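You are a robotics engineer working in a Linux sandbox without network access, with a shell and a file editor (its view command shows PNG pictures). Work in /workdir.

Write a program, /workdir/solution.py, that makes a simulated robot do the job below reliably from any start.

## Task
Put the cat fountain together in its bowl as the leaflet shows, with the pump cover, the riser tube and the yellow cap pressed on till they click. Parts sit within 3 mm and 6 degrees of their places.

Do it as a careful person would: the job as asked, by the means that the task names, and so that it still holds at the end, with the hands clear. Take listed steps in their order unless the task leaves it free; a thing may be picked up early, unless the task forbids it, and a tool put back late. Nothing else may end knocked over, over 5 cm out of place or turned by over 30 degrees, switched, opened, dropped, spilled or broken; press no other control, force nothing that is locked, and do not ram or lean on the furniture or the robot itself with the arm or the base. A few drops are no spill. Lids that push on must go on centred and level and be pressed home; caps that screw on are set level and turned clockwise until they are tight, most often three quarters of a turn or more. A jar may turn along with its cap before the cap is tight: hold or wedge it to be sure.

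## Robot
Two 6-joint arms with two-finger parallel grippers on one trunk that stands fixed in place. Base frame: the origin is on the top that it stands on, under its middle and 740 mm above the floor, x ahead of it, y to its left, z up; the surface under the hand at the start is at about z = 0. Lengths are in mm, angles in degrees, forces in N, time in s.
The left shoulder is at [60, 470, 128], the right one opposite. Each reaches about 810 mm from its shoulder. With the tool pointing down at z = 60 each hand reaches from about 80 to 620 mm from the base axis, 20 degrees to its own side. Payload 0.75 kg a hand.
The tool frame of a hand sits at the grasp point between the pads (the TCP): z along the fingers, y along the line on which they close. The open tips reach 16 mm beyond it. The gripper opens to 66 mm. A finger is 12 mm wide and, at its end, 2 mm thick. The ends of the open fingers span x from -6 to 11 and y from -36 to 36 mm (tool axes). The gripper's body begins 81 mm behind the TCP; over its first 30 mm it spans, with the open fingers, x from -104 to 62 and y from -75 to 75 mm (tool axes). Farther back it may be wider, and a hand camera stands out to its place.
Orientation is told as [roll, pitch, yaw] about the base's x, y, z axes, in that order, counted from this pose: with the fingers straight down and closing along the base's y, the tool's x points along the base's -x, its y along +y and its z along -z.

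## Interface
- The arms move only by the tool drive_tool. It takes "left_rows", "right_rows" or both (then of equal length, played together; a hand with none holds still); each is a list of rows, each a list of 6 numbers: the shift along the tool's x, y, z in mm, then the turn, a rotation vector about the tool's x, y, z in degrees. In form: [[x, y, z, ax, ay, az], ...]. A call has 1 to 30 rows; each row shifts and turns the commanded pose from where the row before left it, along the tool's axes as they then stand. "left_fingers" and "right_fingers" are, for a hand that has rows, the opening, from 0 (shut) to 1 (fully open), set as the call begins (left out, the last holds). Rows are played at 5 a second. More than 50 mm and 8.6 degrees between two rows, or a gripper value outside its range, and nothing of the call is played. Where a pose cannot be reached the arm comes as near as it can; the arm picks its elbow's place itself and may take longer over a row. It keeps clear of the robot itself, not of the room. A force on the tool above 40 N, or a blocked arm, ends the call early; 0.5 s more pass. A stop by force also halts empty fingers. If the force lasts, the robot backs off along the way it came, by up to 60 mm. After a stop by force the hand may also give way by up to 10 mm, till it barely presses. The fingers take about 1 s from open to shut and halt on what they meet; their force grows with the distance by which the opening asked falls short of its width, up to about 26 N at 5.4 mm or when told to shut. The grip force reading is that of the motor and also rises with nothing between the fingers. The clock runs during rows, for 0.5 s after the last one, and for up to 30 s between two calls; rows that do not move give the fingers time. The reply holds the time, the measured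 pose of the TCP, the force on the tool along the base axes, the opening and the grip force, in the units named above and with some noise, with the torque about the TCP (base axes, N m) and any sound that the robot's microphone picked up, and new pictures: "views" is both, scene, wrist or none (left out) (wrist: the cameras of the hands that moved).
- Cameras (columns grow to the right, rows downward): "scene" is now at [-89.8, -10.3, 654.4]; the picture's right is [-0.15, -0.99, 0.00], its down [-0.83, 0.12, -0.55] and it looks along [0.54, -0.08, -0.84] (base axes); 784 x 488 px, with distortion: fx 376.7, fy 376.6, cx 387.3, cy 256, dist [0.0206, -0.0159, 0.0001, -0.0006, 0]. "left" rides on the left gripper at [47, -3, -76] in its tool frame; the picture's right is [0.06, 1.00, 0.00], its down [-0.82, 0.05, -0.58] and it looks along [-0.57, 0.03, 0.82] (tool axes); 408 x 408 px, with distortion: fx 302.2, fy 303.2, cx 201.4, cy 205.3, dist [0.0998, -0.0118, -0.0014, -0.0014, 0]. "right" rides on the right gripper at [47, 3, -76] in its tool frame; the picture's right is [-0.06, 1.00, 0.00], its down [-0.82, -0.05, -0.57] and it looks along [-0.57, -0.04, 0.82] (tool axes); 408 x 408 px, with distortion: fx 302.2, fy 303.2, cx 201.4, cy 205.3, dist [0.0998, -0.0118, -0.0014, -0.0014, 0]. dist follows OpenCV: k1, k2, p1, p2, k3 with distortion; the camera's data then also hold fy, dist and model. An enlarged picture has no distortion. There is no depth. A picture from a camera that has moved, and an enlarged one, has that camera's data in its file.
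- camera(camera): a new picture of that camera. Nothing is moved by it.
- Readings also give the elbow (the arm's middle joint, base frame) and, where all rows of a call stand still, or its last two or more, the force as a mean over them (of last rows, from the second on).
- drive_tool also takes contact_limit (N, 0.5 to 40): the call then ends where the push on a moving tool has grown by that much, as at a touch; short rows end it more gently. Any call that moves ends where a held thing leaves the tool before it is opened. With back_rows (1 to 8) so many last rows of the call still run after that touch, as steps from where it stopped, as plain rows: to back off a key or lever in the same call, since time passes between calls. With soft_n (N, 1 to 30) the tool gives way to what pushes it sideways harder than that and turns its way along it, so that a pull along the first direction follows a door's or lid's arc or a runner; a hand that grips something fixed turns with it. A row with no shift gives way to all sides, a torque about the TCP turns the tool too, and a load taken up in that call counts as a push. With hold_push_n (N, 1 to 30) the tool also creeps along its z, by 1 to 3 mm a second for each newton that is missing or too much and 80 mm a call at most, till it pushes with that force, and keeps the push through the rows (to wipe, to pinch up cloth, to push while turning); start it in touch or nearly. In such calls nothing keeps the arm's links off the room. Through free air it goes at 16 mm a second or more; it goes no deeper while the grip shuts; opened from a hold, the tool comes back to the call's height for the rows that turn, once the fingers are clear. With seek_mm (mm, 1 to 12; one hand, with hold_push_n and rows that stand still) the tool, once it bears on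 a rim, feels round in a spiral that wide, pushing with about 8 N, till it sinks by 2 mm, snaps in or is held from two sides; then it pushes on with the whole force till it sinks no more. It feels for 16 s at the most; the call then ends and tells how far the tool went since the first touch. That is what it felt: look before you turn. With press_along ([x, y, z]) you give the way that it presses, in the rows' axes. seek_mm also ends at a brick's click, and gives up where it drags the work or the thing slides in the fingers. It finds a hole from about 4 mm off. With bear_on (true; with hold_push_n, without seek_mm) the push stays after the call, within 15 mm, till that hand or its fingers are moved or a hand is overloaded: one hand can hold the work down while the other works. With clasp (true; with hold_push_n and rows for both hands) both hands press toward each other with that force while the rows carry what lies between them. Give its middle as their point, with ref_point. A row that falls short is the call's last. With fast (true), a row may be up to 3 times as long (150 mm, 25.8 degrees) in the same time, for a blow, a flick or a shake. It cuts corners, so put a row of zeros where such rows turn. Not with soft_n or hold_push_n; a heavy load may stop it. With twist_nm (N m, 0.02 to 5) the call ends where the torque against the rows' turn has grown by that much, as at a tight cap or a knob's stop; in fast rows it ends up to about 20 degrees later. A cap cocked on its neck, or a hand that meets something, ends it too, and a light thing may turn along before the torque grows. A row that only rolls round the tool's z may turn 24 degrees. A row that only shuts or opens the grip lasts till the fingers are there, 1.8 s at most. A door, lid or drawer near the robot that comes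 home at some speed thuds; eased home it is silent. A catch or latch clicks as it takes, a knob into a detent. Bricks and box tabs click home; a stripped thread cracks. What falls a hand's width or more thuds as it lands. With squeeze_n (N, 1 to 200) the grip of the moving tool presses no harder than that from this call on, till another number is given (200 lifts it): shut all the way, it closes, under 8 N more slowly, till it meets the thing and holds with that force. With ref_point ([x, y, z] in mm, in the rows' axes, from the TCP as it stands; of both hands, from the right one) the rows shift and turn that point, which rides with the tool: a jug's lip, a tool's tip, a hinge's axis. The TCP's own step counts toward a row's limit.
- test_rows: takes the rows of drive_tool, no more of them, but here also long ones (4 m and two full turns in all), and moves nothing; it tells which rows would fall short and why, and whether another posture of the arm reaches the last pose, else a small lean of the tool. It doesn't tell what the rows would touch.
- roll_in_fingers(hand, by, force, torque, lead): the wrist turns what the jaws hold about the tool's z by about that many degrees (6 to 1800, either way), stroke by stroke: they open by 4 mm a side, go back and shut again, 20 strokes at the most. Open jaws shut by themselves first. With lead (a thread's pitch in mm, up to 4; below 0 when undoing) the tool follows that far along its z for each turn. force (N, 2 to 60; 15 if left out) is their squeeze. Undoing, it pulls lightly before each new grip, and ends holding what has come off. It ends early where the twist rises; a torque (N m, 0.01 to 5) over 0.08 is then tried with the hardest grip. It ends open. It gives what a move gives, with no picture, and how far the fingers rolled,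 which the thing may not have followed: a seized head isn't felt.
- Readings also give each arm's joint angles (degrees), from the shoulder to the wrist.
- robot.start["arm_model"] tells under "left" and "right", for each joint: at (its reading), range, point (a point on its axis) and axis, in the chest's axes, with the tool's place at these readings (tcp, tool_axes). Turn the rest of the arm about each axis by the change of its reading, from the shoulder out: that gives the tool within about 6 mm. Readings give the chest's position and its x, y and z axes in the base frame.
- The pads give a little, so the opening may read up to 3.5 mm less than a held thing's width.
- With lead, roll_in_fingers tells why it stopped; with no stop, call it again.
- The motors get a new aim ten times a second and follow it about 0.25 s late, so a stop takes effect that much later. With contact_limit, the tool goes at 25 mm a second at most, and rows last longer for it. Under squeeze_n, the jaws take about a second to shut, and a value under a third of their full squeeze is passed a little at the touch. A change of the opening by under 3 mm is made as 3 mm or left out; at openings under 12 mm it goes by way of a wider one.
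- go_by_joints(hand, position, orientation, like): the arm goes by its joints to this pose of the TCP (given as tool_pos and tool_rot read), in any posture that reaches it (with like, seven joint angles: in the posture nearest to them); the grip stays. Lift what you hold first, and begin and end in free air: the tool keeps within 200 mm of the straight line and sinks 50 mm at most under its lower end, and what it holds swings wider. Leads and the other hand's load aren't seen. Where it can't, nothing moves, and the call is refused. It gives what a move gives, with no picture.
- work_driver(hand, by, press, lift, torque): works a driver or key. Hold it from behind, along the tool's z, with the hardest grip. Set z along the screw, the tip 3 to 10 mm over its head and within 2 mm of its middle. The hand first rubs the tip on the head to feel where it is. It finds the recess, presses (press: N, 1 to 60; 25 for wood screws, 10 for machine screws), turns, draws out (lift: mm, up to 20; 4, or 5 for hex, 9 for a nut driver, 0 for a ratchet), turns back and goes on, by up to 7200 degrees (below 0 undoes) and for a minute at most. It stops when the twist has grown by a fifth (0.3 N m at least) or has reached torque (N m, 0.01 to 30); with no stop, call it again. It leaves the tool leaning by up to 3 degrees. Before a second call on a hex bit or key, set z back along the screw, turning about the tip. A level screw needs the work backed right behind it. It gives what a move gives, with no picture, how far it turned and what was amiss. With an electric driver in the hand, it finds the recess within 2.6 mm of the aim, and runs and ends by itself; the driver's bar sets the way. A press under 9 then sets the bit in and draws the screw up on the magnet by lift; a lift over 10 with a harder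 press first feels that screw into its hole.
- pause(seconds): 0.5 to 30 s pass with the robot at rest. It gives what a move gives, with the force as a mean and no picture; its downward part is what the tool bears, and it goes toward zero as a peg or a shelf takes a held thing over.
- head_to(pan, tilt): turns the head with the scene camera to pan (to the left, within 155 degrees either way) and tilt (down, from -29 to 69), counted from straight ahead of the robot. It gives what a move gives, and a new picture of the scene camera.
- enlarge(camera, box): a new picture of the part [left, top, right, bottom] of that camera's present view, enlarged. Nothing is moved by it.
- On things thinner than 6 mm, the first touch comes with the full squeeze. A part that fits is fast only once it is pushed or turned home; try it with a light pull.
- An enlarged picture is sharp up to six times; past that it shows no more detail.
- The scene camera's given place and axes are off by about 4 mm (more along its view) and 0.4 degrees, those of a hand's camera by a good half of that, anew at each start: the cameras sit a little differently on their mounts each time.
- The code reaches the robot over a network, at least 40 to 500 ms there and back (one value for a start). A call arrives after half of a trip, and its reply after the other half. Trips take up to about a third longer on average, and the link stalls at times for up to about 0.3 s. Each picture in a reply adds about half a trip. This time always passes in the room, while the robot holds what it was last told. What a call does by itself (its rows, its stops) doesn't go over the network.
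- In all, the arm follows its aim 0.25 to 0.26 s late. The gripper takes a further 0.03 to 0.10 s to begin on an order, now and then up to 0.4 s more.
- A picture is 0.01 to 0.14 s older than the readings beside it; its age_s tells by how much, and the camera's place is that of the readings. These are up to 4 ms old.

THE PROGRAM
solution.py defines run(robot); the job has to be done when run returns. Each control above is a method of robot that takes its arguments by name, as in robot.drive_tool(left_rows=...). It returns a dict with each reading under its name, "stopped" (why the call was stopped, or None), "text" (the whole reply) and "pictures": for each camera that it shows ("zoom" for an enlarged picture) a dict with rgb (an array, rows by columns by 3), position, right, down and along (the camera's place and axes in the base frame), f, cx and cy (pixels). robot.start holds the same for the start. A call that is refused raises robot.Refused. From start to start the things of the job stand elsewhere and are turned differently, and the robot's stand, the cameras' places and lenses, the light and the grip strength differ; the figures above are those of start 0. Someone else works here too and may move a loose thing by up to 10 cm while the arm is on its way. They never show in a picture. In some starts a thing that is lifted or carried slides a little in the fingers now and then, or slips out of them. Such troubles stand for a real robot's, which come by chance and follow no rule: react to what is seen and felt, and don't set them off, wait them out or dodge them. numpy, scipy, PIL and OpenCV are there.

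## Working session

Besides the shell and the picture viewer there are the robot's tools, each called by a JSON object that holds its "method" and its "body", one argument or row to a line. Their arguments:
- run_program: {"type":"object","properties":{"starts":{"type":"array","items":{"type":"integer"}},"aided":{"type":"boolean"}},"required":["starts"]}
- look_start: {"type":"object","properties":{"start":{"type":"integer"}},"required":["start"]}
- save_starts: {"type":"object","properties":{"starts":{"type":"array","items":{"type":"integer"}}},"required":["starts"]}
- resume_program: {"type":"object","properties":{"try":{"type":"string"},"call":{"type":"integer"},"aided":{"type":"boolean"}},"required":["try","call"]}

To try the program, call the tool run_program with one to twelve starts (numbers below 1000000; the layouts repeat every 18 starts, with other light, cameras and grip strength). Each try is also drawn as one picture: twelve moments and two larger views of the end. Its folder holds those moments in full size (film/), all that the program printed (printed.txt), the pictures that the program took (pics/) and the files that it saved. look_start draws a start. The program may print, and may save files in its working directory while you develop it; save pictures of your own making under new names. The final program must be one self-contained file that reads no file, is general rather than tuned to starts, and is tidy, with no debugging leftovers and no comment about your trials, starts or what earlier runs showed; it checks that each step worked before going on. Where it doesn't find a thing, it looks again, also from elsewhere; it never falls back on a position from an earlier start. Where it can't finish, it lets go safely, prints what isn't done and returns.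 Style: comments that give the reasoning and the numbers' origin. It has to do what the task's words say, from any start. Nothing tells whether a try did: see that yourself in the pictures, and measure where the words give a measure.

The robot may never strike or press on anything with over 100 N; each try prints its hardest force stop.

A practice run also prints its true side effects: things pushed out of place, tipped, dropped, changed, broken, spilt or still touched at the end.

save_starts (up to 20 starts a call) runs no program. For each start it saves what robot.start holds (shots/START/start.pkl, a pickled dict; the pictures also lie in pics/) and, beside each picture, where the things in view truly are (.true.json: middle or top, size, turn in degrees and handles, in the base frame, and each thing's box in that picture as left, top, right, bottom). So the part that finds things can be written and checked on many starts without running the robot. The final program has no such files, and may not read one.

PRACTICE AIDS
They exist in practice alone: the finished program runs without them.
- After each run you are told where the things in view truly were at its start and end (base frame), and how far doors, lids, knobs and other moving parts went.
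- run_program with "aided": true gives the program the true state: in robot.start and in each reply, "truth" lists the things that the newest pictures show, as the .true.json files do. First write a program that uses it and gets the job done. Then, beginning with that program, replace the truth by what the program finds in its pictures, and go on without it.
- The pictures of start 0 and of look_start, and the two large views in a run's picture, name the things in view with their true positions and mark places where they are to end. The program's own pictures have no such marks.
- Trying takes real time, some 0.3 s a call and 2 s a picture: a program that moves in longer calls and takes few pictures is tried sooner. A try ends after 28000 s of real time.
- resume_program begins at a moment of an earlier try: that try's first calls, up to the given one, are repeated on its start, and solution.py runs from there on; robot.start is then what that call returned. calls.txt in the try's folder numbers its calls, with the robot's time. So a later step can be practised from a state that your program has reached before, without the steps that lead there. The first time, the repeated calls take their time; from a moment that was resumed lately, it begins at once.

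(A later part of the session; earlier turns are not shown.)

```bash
        off = thing.pose(thing.part.shape.middle) - seat(thing.part.shape.middle)
        return norm(off[:2]) < 5 and -4.5 < off[2] < above and thing.pose.tilt < tilt

    def accept(self, thing):
        """Counts the thing as fitted if it is in its place, and has clicked where it should."""
        if thing.part.push and not self.clicked and self.sits(thing, 9, 8):
            self.push(thing)
        if not self.sits(thing) or thing.part.clicks and not self.clicked:
            return False
        self.loose.remove(thing)
        self.built.append(thing)
        self.released, self.snaps = None, self.rig.snaps
        return True

    def add(self, part, under):
        """Fetches the part and fits it."""
        if self.missing(part) and self.released:
            self.retrieve(part)
        if self.missing(part):
            self.look_around(part)
        for thing in self.lying(part):
            if self.accept(thing):
                return
            self.stand_up(thing)
        seats, rise = self.seats(part), self.rise(part)
        # Of two cartridges the more awkward one goes first, while it has the choice of sides; but one
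        # that lies askew in the fountain goes before all.
        plan, thing = max(((self.plan(thing, seats, rise), thing) for thing in self.lying(part)),
                          key=lambda option: (option[1].pose.p[2] > 30, option[0].cost if option[0] else -1))
        # Off its holder the riser stands unsafely, so it makes a stop only if it has to.
        if plan is None or plan.cost > 15 and part is not RISER:
            cost, first = self.relay(thing, seats, rise)
            note("RELAY", part.name, plan and round(plan.cost), cost)
            if cost < (plan.cost if plan else np.inf):
                self.pick(first, thing)
                thing = self.set_down(first.goal)
                plan = self.plan(thing, seats, rise)
        if plan is None:
            raise Trouble(f"no hand can bring the {part.name} to its place")
        note("PLAN", part.name, plan.arm.hand, round(plan.cost), round(180 - plan.grasp.tilt))
        seat, entry = self.sight(plan, part, self.last(under))
        self.pick(plan, thing)
        self.insert(seat, entry)
        self.loose.append(Thing(part, self.inspect(part, seat)))
        if not self.accept(self.loose[-1]):
            raise Trouble(f"the {part.name} is not seated")

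    def free_hand(self):
        """Puts down what the hand still holds, and opens it."""
        arm = self.arm
        if arm is None or arm.width > OPEN - 3:
            return
        if self.held and arm.width > self.held.part.width - 4:
            thing, grasp = Thing(self.held.part, arm.pose @ self.held.pose), self.held.pose.inv()
            relief, near = self.relief_without(thing), (arm.shoulder + 0.6 * (thing.pose.p - arm.shoulder)) * [1, 1, 0]
            for poses in self.bare_places(thing, near, 90 * round(thing.pose.tilt / 90)):
                costs = [awkwardness(arm, pose @ grasp, 50, relief, hand_points(OPEN)) for pose in poses]
                if min(costs) < np.inf:
                    self.set_down(poses[np.argmin(costs)])
                    return
        self.let_go()


def run(robot):
    job = Job(robot)
    troubles = 0
    while job.steps_left and troubles < 7:
        try:
            if not job.built:
                job.prepare()
            elif troubles:
                job.free_hand()
                job.survey()
            job.add(*job.steps_left[0])
            troubles = 0
        except (Trouble, robot.Refused) as trouble:
            print(f"Trouble: {trouble}")
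            troubles += 1
    try:
        job.free_hand()
        job.park()
    except (Trouble, robot.Refused) as trouble:
        print(f"Trouble: {trouble}")
    if job.steps_left:
        print("Not fitted:", ", ".join(part.name for part, _ in job.steps_left))
    else:
        print("The fountain is put together.")
E
sed -i 's/job.sight_loose(Thing(part,ref),14 if first else 4)/job.loose=[Thing(part,ref)]; job.sight_loose(job.loose[0],14 if first else 4)/' rp.py
(python3 rp.py 028_start{44,47,48,49,50} > /tmp/a.txt 2>&1 &  python3 rp.py 028_start{51,52,54,56} > /tmp/b.txt 2>&1; wait); grep -v foam /tmp/a.txt | cut -c5-; grep -v foam /tmp/b.txt | cut -c5-; tail -qn1 /tmp/a.txt
```

```text
start44 376 inspect filter cartridge 0.61 [-1.6 -1.5  3.8  0.4 -0.3 -0.3] -> 0.39 [-2.   0.8  1.9  0.  -9.4 -5. ]
start44 404 hold filter cartridge 0.76 [-0.6  0.3 -0.4 -0.1  0.4 -0.2] -> 0.76 [-0.9 -0.2  0.5 -1.   0.9 -0.1]
start44 419 hold filter cartridge 0.70 [-2.1  1.4 -0.4  1.3  2.1  0.2] -> 0.68 [-1.9  0.5  0.1 -1.1  1.7  0. ]
start47 299 inspect filter carrier 0.58 [ -0.6  -0.5  -0.1  -0.   -0.  -16.3] -> 0.52 [-0.3 -0.4 -0.2  0.  -0.1 -1.3]
start47 336 inspect filter cartridge 0.71 [-0.9 -0.4  1.9  0.4 -2.1  0.3] -> 0.72 [-1.7  0.   0.2  0.2  0.3  0.6]
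start47 367 sight filter carrier 0.50 [ -0.4   0.    0.8  -0.8   0.1 -34.4] -> 0.53 [ 0.   0.1  0.7 -0.6 -1.5 -0.2]
start48 360 pick filter carrier 0.62 [-2.   1.3  2.3  1.  -0.4  1.9] -> 0.65 [-1.3 -0.1  0.4  0.3  0.2  1.6]
start48 375 hold filter carrier 0.58 [ 0.1 -0.2 -0.4  0.  -0.2  0. ] -> 0.56 [ 2.  -3.1 -2.2 -0.3 -0.8 -1.1]
start48 404 hold filter carrier 0.57 [ 0.  -0.1 -0.2 -0.2  0.2 -0.2] -> 0.58 [ 1.7 -2.4 -1.8 -0.3 -0.6 -1. ]
start48 417 hold filter carrier 0.57 [ 0.3 -0.2 -0.1 -0.2 -0.1  0. ] -> 0.55 [ 2.  -2.6 -1.7 -0.3 -0.7 -0.9]
start48 658 hold drinking dish 0.77 [-1.6 -1.3  2.1 -0.2  0.7 -0.3] -> 0.80 [ 0.1 -0.2 -0.5  0.2  0.1  0. ]
start48 731 sight riser tube 0.54 [ 1.6  2.5  1.2  2.5 -1.6  0. ] -> 0.52 [-0.1  0.1 -0.6  0.3 -0.1  0. ]
start50 293 inspect riser tube 0.17 [-1.5  0.  -0.9 -9.3 -0.3  0. ] -> 0.16 [-1.4  0.1 -1.  -9.2 -0.4 -0. ]
start50 312 inspect riser tube 0.21 [-3.4 -1.3 -5.7  9.8 -0.4 -0. ] -> 0.17 [-0.2 -0.1 -0.7 10.1  0.2 -0. ]
start50 317 inspect riser tube 0.19 [-1.7 -2.2 -3.9  7.1 -6.6 -0. ] -> 0.19 [-2.9  1.  -1.7 -0.1 -9.3  0. ]
start50 393 inspect riser tube 0.21 [-3.4 -1.3 -6.4  9.4  0.  -0. ] -> 0.18 [-0.6 -0.6 -0.7  9.8 -0.1  0. ]
start50 398 inspect riser tube 0.22 [-2.  -1.4 -3.2 -0.4 -8.8  0. ] -> 0.22 [-2.7  0.5 -2.1 -0.3 -8.9  0. ]
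start50 474 inspect riser tube 0.21 [-3.4 -1.1 -6.4  9.4  0.3 -0. ] -> 0.19 [-0.3 -1.3 -0.9  9.7  0.1 -0. ]
start50 479 inspect riser tube 0.22 [-2.1 -0.8 -4.   0.1 -8.8 -0. ] -> 0.20 [-1.8 -2.3  0.5  7.1 -6.9 -0. ]
start51 379 sight bowl 0.19 [ 2.7 -4.9 -5.1 -0.1 -0.2  0. ] -> 0.15 [-1.5  1.4 -1.1 -0.  -0.1  0. ]
start51 396 inspect filter cartridge 0.55 [-1.2 -4.2  5.6  0.1  1.4  0.2] -> 0.32 [-1.1 -8.4 17.4  2.1  2.9  0.5]
start51 406 pick filter cartridge 0.53 [ 4.3  4.2 -5.1  1.7 -1.5  3.6] -> 0.18 [ 4.3  4.2 -5.1  1.7 -1.4  3.6]
start51 408 pick filter cartridge 0.47 [ 0.1  0.2 -1.5  1.2 -0.6 -2.6] -> 0.16 [ 0.1  0.2 -1.4  1.2 -0.7 -2.4]
start51 435 sight bowl 0.18 [ 4.7 -4.9 -4.3 -0.1 -0.1 -0. ] -> 0.14 [ 0.4  0.4 -1.7 -0.1  0.   0. ]
start52 500 hold filter cartridge 0.70 [ 0.2 -0.5 -6.5 -1.4 -0.1 -0.3] -> 0.67 [ 0.1 -0.3 -5.1  0.5 -1.8  0.3]
start54 325 inspect filter carrier 0.53 [-0.2  0.5 -0.3  0.1 -0.1 22.6] -> 0.52 [-0.3  0.5 -0.3  0.2 -0.1  1.1]
start54 330 sight filter carrier 0.50 [ -0.4   0.   -0.5   0.1   0.7 -75.3] -> 0.55 [ -0.2  -0.1  -0.9   0.    0.4 -21.9]
start54 431 sight filter carrier 0.40 [-0.6  0.7 -0.2  0.   0.4  0.6] -> 0.41 [-0.6  0.7 -0.2 -0.1  0.6  0.6]
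start54 461 inspect filter cartridge 0.60 [-0.7 -2.3  0.9  1.1 -1.2 -0.3] -> 0.61 [-0.7 -0.1  3.6 -0.1  0.5 -0.1]
start54 487 hold drinking dish 0.76 [-1.5 -1.2  2.  -0.2  0.7 -0.3] -> 0.78 [-0.1 -0.2 -0.1  0.1  0.1 -0. ]
start54 541 sight riser tube 0.52 [ 1.8  1.9  1.9  2.2 -1.7 -0. ] -> 0.49 [-0.7 -0.4 -0.1  0.2  0.5 -0. ]
start56 323 inspect filter carrier 0.50 [-0.1 -0.1 -0.8  0.5 -0.  -0.1] -> 0.59 [ 0.   0.5  0.6  0.5 -1.   0.7]
start56 365 sight filter carrier 0.46 [-0.9 -0.6  0.8 -0.3 -0.7 24.9] -> 0.56 [-0.6 -0.6  0.9 -0.1 -1.8  0.7]
start56 443 sight filter carrier 0.55 [ -0.2   0.    0.2   0.6   0.7 -23.9] -> 0.56 [  0.5  -0.1   0.3   0.8  -2.3 -24.3]
bowl sight 49 [0.76 0.84] [0.76 0.84] | drinking dish hold 5 [0.76 0.78] [0.79 0.81] | drinking dish inspect 2 [0.77 0.78] [0.77 0.77] | drinking dish pick 8 [0.79 0.82] [0.81 0.83] | drinking dish sight 4 [0.75 0.77] [0.75 0.77] | filter carrier hold 12 [0.57 0.59] [0.56 0.59] | filter carrier inspect 3 [0.55 0.57] [0.53 0.55] | filter carrier pick 8 [0.52 0.61] [0.53 0.6 ] | filter carrier sight 10 [0.47 0.5 ] [0.48 0.53] | filter cartridge hold 42 [0.67 0.7 ] [0.62 0.68] | filter cartridge inspect 6 [0.61 0.64] [0.49 0.6 ] | filter cartridge pick 24 [0.65 0.73] [0.61 0.68] | flower hold 4 [0.66 0.66] [0.66 0.66] | flower inspect 2 [0.72 0.72] [0.72 0.72] | flower pick 4 [0.7  0.77] [0.7  0.78] | foam sleeve hold 13 [0.4  0.81] [0.28 0.34] | foam sleeve inspect 5 [0.8  0.89] [0.8  0.89] | foam sleeve pick 13 [0.9  0.94] [0.9  0.94] | impeller hold 10 [0.55 0.62] [0.55 0.62] | impeller inspect 4 [0.62 0.64] [0.62 0.64] | impeller pick 12 [0.58 0.65] [0.58 0.65] | pump hold 10 [0.63 0.67] [0.62 0.66] | pump inspect 5 [0.67 0.71] [0.65 0.7 ] | pump pick 10 [0.67 0.73] [0.65 0.71] | pump sight 9 [0.61 0.68] [0.57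 0.66] | pump cover hold 8 [0.72 0.74] [0.64 0.7 ] | pump cover inspect 12 [0.68 0.73] [0.68 0.73] | pump cover pick 8 [0.69 0.74] [0.7  0.74] | pump cover sight 10 [0.7  0.77] [0.7  0.79] | riser tube hold 8 [0.89 0.9 ] [0.89 0.9 ] | riser tube inspect 18 [0.2  0.79] [0.18 0.79] | riser tube pick 8 [0.79 0.83] [0.79 0.83] | riser tube sight 12 [0.54 0.62] [0.52 0.61] | yellow cap hold 8 [0.86 0.9 ] [0.86 0.9 ] | yellow cap inspect 6 [0.88 0.89] [0.88 0.89] | yellow cap pick 8 [0.87 0.9 ] [0.87 0.9 ] | 
```

```bash
cd /workdir/dev; wc -l m*.py; cat m0_geom.py m2_fit.py
```

```text
  100 m0_geom.py
  278 m2_fit.py
  163 m3_parts.py
  294 m4_arm.py
  185 m5_plan.py
   79 m6_cal.py
  121 m7_survey.py
  613 m8_job.py
 1833 total
import cv2
import numpy as np
from scipy.linalg import block_diag
from scipy.optimize import least_squares
from scipy.spatial.transform import Rotation

# ----------------------------------------------------------------------------
# Poses (mm and degrees throughout)
# ----------------------------------------------------------------------------

UP = np.array([0.0, 0.0, 1.0])
TOOL_DOWN = np.diag([-1.0, 1.0, -1.0])      # the tool's axes at roll = pitch = yaw = 0


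def turn(vector):
    """Rotation matrix of a rotation vector."""
    return cv2.Rodrigues(np.radians(np.asarray(vector, float)))[0]


def turn_of(matrix):
    """Rotation vector of a rotation matrix."""
    return np.degrees(Rotation.from_matrix(matrix).as_rotvec())


def yawed(angle):
    return turn([0, 0, angle])


def pitched(angle):
    return turn([0, angle, 0])


def norm(v):
    return float(np.linalg.norm(v))


def unit(v):
    return v / np.maximum(np.linalg.norm(v, axis=-1, keepdims=True), 1e-9)


def heading(v):
    return float(np.degrees(np.arctan2(v[1], v[0])))


def wrap(angle, period=360.0):
    return (angle + period / 2) % period - period / 2


def swing(a, b):
    """The smallest rotation that takes the unit vector a to b."""
    axis = np.cross(a, b)
    return turn(unit(axis) * np.degrees(np.arctan2(norm(axis), a @ b)))


class Pose:
    """A place p with axes R (columns)."""

    def __init__(self, p=(0, 0, 0), R=None):
        self.p = np.array(p, float)
        self.R = np.eye(3) if R is None else np.array(R, float)

    def __matmul__(self, other):
        return Pose(self.p + self.R @ other.p, self.R @ other.R)

    def __call__(self, points):
        return self.p + np.asarray(points, float) @ self.R.T

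    def inv(self):
        return Pose(-self.R.T @ self.p, self.R.T)

    def shifted(self, by):
        return Pose(self.p + by, self.R)

    def raised(self, by):
        return self.shifted(UP * by)

    def nudged(self, step):
        """Shifted by step[:3] and turned about its own place by step[3:], in outer axes."""
        return Pose(self.p + step[:3], turn(step[3:]) @ self.R)

    def minus(self, other):
        """The step by which other is nudged to self."""
        return np.r_[self.p - other.p, turn_of(self.R @ other.R.T)]

    def upright(self):
        return Pose(self.p, swing(self.R[:, 2], UP) @ self.R)

    @property
    def tilt(self):
        return float(np.degrees(np.arccos(np.clip(self.R[2, 2], -1, 1))))

    @property
    def yaw(self):
        return heading(self.upright().R[:, 0])


def turned(pose, angles):
    return [pose @ Pose(R=yawed(angle)) for angle in angles]


# ----------------------------------------------------------------------------
# Fitting a part's edges to a picture
# ----------------------------------------------------------------------------

def camera_pose(picture):
    u, _, vt = np.linalg.svd(np.column_stack([picture["right"], picture["down"], picture["along"]]))
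    return Pose(picture["position"], u @ vt)


class View:
    """A picture as seen by a pinhole camera. pose has the axes right, down, along."""

    def __init__(self, picture):
        rgb = np.ascontiguousarray(picture["rgb"])
        self.f = float(picture["f"])
        self.centre = np.array([picture["cx"], picture["cy"]], float)
        self.size = np.array(rgb.shape[1::-1])
        self.hidden = np.zeros(rgb.shape[:2], np.uint8)     # pixels that tell nothing
        if picture.get("dist") is not None:
            lens = np.array([[self.f, 0, self.centre[0]], [0, picture["fy"], self.centre[1]], [0, 0, 1]])
            plain = lens.copy()
            plain[1, 1] = self.f
            u, v = cv2.initUndistortRectifyMap(lens, np.array(picture["dist"], float), None, plain,
                                               tuple(map(int, self.size)), cv2.CV_32FC1)
            rgb = cv2.remap(rgb, u, v, cv2.INTER_CUBIC, borderMode=cv2.BORDER_REPLICATE)
            self.hidden[~self.inside(np.dstack([u, v]), 1)] = 1
        self.pose = camera_pose(picture)
        self.rgb = rgb
        self.image = cv2.GaussianBlur(rgb.astype(np.float32), (0, 0), 0.7)
        self._edge_maps = {}

    def local(self, points):
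        return (np.asarray(points) - self.pose.p) @ self.pose.R

    def project(self, points):
        d = self.local(points)
        return self.centre + self.f * d[..., :2] / np.maximum(d[..., 2:], 1.0)

    def scale(self, point):
        """Pixels a millimetre at this point."""
        return self.f / max(self.local(point)[2], 1.0)

    def ray(self, uv):
        uv = np.asarray(uv, float)
        return np.concatenate([(uv - self.centre) / self.f, np.ones(uv.shape[:-1] + (1,))], -1) @ self.pose.R.T

    def on_level(self, uv, z):
        d = self.ray(uv)
        return self.pose.p + d * ((z - self.pose.p[2]) / d[..., 2:])

    def inside(self, uv, margin=3):
        return ((uv > margin) & (uv < self.size - 1 - margin)).all(-1)

    def open_at(self, uv):
        ij = np.clip(np.round(uv).astype(int), 0, self.size - 1)
        return self.inside(uv) & (self.hidden[ij[..., 1], ij[..., 0]] == 0)

    def sample(self, uv, image=None):
        image = self.image if image is None else image
        grid = np.asarray(uv, np.float32).reshape(len(uv), -1, 2)
        out = cv2.remap(image, grid, None, cv2.INTER_LINEAR, borderMode=cv2.BORDER_REPLICATE)
        return out.reshape(uv.shape[:-1] + image.shape[2:])

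    def hide(self, points, margin):
        """Marks the outline of these points, grown by margin pixels, as hidden."""
        hull = cv2.convexHull(np.clip(self.project(points), -9000, 9000).round().astype(np.int32))
        cv2.fillConvexPoly(self.hidden, hull, 1)
        cv2.polylines(self.hidden, [hull], True, 1, max(1, int(2 * margin)))

    def edge_maps(self, shrink, border):
        """For 8 directions, how much each pixel of the shrunk picture looks like an edge across it."""
        if shrink not in self._edge_maps:
            image = cv2.GaussianBlur(self.image, (0, 0), 0.3 + 0.3 * shrink)
            gain = 12.0 / np.sqrt(cv2.blur(image.mean(2), (5, 5)) + 25.0)
            gx, gy = (cv2.Sobel(image, cv2.CV_32F, *d) * (gain[..., None] / 8) for d in ((1, 0), (0, 1)))
            xx, xy, yy = (gx * gx).sum(2), (gx * gy).sum(2), (gy * gy).sum(2)
            maps = []
            for a in np.arange(8) * np.pi / 8:
                across = np.maximum(np.cos(a) ** 2 * xx + np.sin(2 * a) * xy + np.sin(a) ** 2 * yy, 0)
                along = np.maximum(xx + yy - across, 0)
                strength = np.maximum(np.sqrt(across) - 1.5 * np.sqrt(along), 0)
                strength = strength / (strength + 5.0)
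                # Less its surroundings, so that soft shadows count for little.
                strength -= 0.7 * cv2.GaussianBlur(strength, (0, 0), 2.0 + shrink)
                strength[self.hidden > 0] = 0.03
                strength = cv2.dilate(strength, np.ones((shrink + 1, shrink + 1), np.uint8))
                maps.append(strength[::shrink, ::shrink])
            self._edge_maps[shrink] = np.array(maps)
        if (shrink, border) not in self._edge_maps:
            self._edge_maps[shrink, border] = np.pad(self._edge_maps[shrink], ((0, 0), (border,) * 2, (border,) * 2), constant_values=0.03)
        return self._edge_maps[shrink, border]

    def edges_near(self, uv, normal, reach):
        """Along each normal, the offset and strength of the likeliest edge within reach pixels."""
        offsets = np.arange(-reach - 1.5, reach + 1.51, 0.5)
        tangent = normal[:, ::-1] * [1, -1]
        grid = (uv[:, None, None] + offsets[None, :, None, None] * normal[:, None, None]
                + np.arange(-2.0, 2.1)[None, None, :, None] * tangent[:, None, None])
        profile = self.sample(grid).mean(2)
        gain = 12.0 / np.sqrt(profile.mean((1, 2)) + 25.0)
        slope = np.linalg.norm(profile[:, 4:] - profile[:, :-4], axis=2) * gain[:, None]
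        offsets = offsets[2:-2]
        mid = slope[:, 1:-1]
        peak = (mid >= slope[:, :-2]) & (mid > slope[:, 2:])
        merit = peak * np.sqrt(mid) * np.exp(-(offsets[1:-1] / reach) ** 2)
        k, i = merit.argmax(1) + 1, np.arange(len(uv))
        a, b, c = slope[i, k - 1], slope[i, k], slope[i, k + 1]
        found = merit.max(1) > 0
        return (offsets[k] + np.clip(0.25 * (a - c) / np.minimum(a - 2 * b + c, -1e-6), -0.3, 0.3)) * found, b * found


class Shape:
    """A part, with its origin under its middle.

    profile: its outline (radius, height), which is turned about z; circles: the corners that show as
    edges; sides: pairs of corners between which its outline shows; lines: other edges, each as two
    ends and the normals of the faces that meet there; blocks: boxes (low, high) that also hide things;
    marks: tells by radius and height which edges set it apart from the many other circles in the bowl.
    """
    CELLS = 4       # cells a millimetre in the map of the profile
    STEPS = np.r_[np.arange(0.5, 12, 0.5), np.arange(12, 200, 1.5)]

    def __init__(self, profile, circles=(), sides=(), lines=(), blocks=(), marks=lambda r, z: r < 0):
        self.circles, self.sides, self.blocks, self.marks = circles, sides, blocks, marks
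        self.lines = [np.array(line, float) for line in lines]
        rings = [yawed(a) @ [r, 0, z] for r, z in profile for a in range(0, 360, 15 if r > 40 else 30)]
        self.corners = np.array(rings + [end for line in self.lines for end in line[:2]])
        self.radius, self.height = np.hypot(*self.corners.T[:2]).max(), self.corners[:, 2].max()
        self.middle = (self.corners.min(0) + self.corners.max(0)) / 2
        solid = np.zeros((int(self.height + 4) * self.CELLS, int(self.radius + 3) * self.CELLS), np.uint8)
        if profile:
            cv2.fillPoly(solid, [np.round(np.add(profile, [0, 1]) * self.CELLS * 16).astype(np.int32)], 1, shift=4)
        self.solid = cv2.erode(solid, np.ones((3, 3), np.uint8))

    def weigh(self, points):
        """Which edge points are marks, and weights by which these count as much as all the rest."""
        marked = self.marks(np.hypot(points[:, 0], points[:, 1]), points[:, 2])
        return marked, np.where(marked, np.clip((~marked).sum() / (marked.sum() + 5), 1, 4), 1.0)

    def hides(self, points, eye):
        """Which points (in the part's frame) the part hides from eye."""
        way = unit(eye - points)
        path = points[:, None] + way[:, None] * self.STEPS[None, :, None]
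        r = (np.hypot(path[..., 0], path[..., 1]) * self.CELLS + 0.5).astype(int)
        z = ((path[..., 2] + 1) * self.CELLS + 0.5).astype(int)
        hit = self.solid[np.clip(z, 0, len(self.solid) - 1), np.minimum(r, self.solid.shape[1] - 1)].any(1)
        for low, high in self.blocks:
            hit |= ((path > np.add(low, 0.3)) & (path < np.subtract(high, 0.3))).all(2).any(1)
        return hit

    def edge_points(self, eye, spacing):
        """Points on the edges that face eye, about spacing mm apart, with the edges' directions."""
        points, ways = [np.zeros((0, 3))], [np.zeros((0, 3))]

        def add_line(a, b):
            n = int(np.clip(norm(b - a) / spacing, 2, 60))
            points.append(a + (b - a) * ((np.arange(n) + 0.5) / n)[:, None])
            ways.append(np.tile(unit(b - a), (n, 1)))

        for r, z in self.circles:
            a = np.linspace(0, 2 * np.pi, int(np.clip(2 * np.pi * r / spacing, 16, 150)), endpoint=False)
            points.append(np.column_stack([r * np.cos(a), r * np.sin(a), np.full(len(a), z)]))
            ways.append(np.column_stack([-np.sin(a), np.cos(a), 0 * a]))
        for (r0, z0), (r1, z1) in self.sides:
            # The outline runs where the line of sight grazes the cone.
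            c = (r0 + (r1 - r0) * (eye[2] - z0) / (z1 - z0)) / max(np.hypot(eye[0], eye[1]), 1e-6)
            if abs(c) < 0.95:
                for a in np.arctan2(eye[1], eye[0]) + np.arccos(c) * np.array([-1, 1]):
                    add_line(np.array([r0 * np.cos(a), r0 * np.sin(a), z0]), np.array([r1 * np.cos(a), r1 * np.sin(a), z1]))
        for line in self.lines:
            if (line[2:] @ unit(eye - line[0]) > 0.05).any():
                add_line(line[0], line[1])
        points, ways = np.concatenate(points), np.concatenate(ways)
        seen = ~self.hides(points, eye)
        return points[seen], ways[seen]


def visible_edges(view, shape, pose, others=(), pixels=5.0):
    """The edge points of the part at pose that view can see past the other (shape, pose) pairs."""
    points, ways = shape.edge_points(pose.inv()(view.pose.p), pixels / view.scale(pose.p))
    seen = view.open_at(view.project(pose(points)))
    points, ways = points[seen], ways[seen]
    for other, place in others:
        into = place.inv()
        seen = ~other.hides(into(pose(points)), into(view.pose.p))
        points, ways = points[seen], ways[seen]
    return points, ways


def drawn(view, pose, points, ways):
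    """Where the edge points lie in the picture, and the edges' normals there."""
    uv = view.project(pose(points))
    return uv, unit(view.project(pose(points + 0.1 * ways)) - uv)[:, ::-1] * [1, -1]


class Fit:
    """A fitted pose. share: the part of its edge points that lie on an edge of the picture."""

    def __init__(self, pose, share=0.0, count=0):
        self.pose, self.share, self.count, self.merit = pose, share, count, 0.0


def refine(view, shape, pose, prior, spread, others=(), reaches=(5, 4, 3, 2, 2, 1.5)):
    """Pulls the part's edges onto the picture's, held by the prior pose with its covariance."""
    stiffness = np.linalg.inv(spread)
    for k, reach in enumerate(reaches):
        if k % 3 == 0:
            points, ways = visible_edges(view, shape, pose, others)
            if len(points) < 12:
                return Fit(pose)
            marked, weights = shape.weigh(points)
        uv, normal = drawn(view, pose, points, ways)
        offset, strength = view.edges_near(uv, normal, reach)
        found = uv + normal * offset[:, None]
        trust = weights * np.clip((strength - 3.0) / 12.0, 0, 1)
        for _ in range(3):
            at = pose(points)
            d, uv = view.local(at), view.project(at)
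            miss = ((found - uv) * normal).sum(1)
            pull = np.column_stack([normal * view.f, -(normal * (uv - view.centre)).sum(1)]) / d[:, 2:] @ view.pose.R.T
            slopes = np.hstack([pull, np.radians(np.cross(at - pose.p, pull))])
            # Neighbouring points err alike, so each counts as if good to 0.7 px only.
            weight = trust / (1 + (miss / max(0.4, reach / 4)) ** 2) / 0.7 ** 2
            info = slopes.T @ (slopes * weight[:, None]) + stiffness
            pose = pose.nudged(np.linalg.solve(info, slopes.T @ (weight * miss) + stiffness @ prior.minus(pose)))
    on_edge = np.clip((strength - 3.0) / 5.0, 0, 1) * np.exp(-(miss / 0.8) ** 2)
    # Marks and other edges must both be there; a group of few points tells little.
    shares = [(on_edge[group].sum() + 4 * on_edge.mean()) / (group.sum() + 4) for group in (marked, ~marked)]
    return Fit(pose, float(np.sqrt(np.prod(shares))), len(points))


def best_shifts(view, shape, pose, span, others, keep):
    """Slides the part's edges over the picture by up to span mm: the best (merit, shift in pixels)."""
    points, ways = visible_edges(view, shape, pose, others, pixels=7.0)
    if len(points) < 10:
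        return []
    span = span * view.scale(pose.p)
    shrink = 2 if span < 60 else 3
    n = int(span / shrink) + 1
    maps = view.edge_maps(shrink, n + 1)
    uv, normal = drawn(view, pose, points, ways)
    ways = np.round(np.arctan2(normal[:, 1], normal[:, 0]) * 8 / np.pi).astype(int) % 8
    total = np.zeros((2 * n + 1, 2 * n + 1), np.float32)
    weights = shape.weigh(points)[1]
    for (u, v), way, weight in zip(np.round(uv / shrink).astype(int), ways, (weights / weights.sum()).tolist()):
        total += weight * maps[way, v + 1:v + 2 * n + 2, u + 1:u + 2 * n + 2]
    peaks = np.argwhere(total == cv2.dilate(total, np.ones((5, 5), np.uint8)))
    peaks = peaks[np.argsort(-total[tuple(peaks.T)])[:keep]]
    return [(total[v, u], (np.array([u, v]) - n) * shrink) for v, u in peaks]


def locate(view, shape, guesses, span, spread, others=(), level=True, tries=4, expected=None):
    """The best fit within span mm of any of the guessed poses.

    With level the part keeps the guess's height while it is slid, else its distance from the camera.
    A fit away from the expected pose has to be clearly better than one near it.
    """
    starts = []
    for guess in guesses:
        middle = guess(shape.middle)
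        for merit, shift in best_shifts(view, shape, guess, span, others, max(2, tries // len(guesses))):
            uv = view.project(middle) + shift
            to = view.on_level(uv, middle[2]) if level else view.pose.p + view.ray(uv) * view.local(middle)[2]
            starts.append((merit, guess.shifted(to - middle)))
    starts = [start for _, start in sorted(starts, key=lambda start: -start[0])[:tries]] + [expected or guesses[0]]
    fits = [refine(view, shape, start, start, spread, others) for start in starts]
    for fit in fits:
        step = fit.pose.minus(expected or fit.pose)
        surprise = (norm(step[:3]) + shape.radius * np.radians(norm(step[3:]))) / span
        fit.merit = fit.share * min(fit.count / 60, 1) - min(0.04 * surprise, 0.12)
    return max(fits, key=lambda fit: fit.merit)


def spread_of(across, up, tilt, spin, axes=np.eye(3)):
    """A pose's covariance from its standard deviations; tilt and spin are about the part's own axes."""
    return block_diag(np.diag([across, across, up]) ** 2, axes @ np.diag([tilt, tilt, spin]) ** 2 @ axes.T)
```

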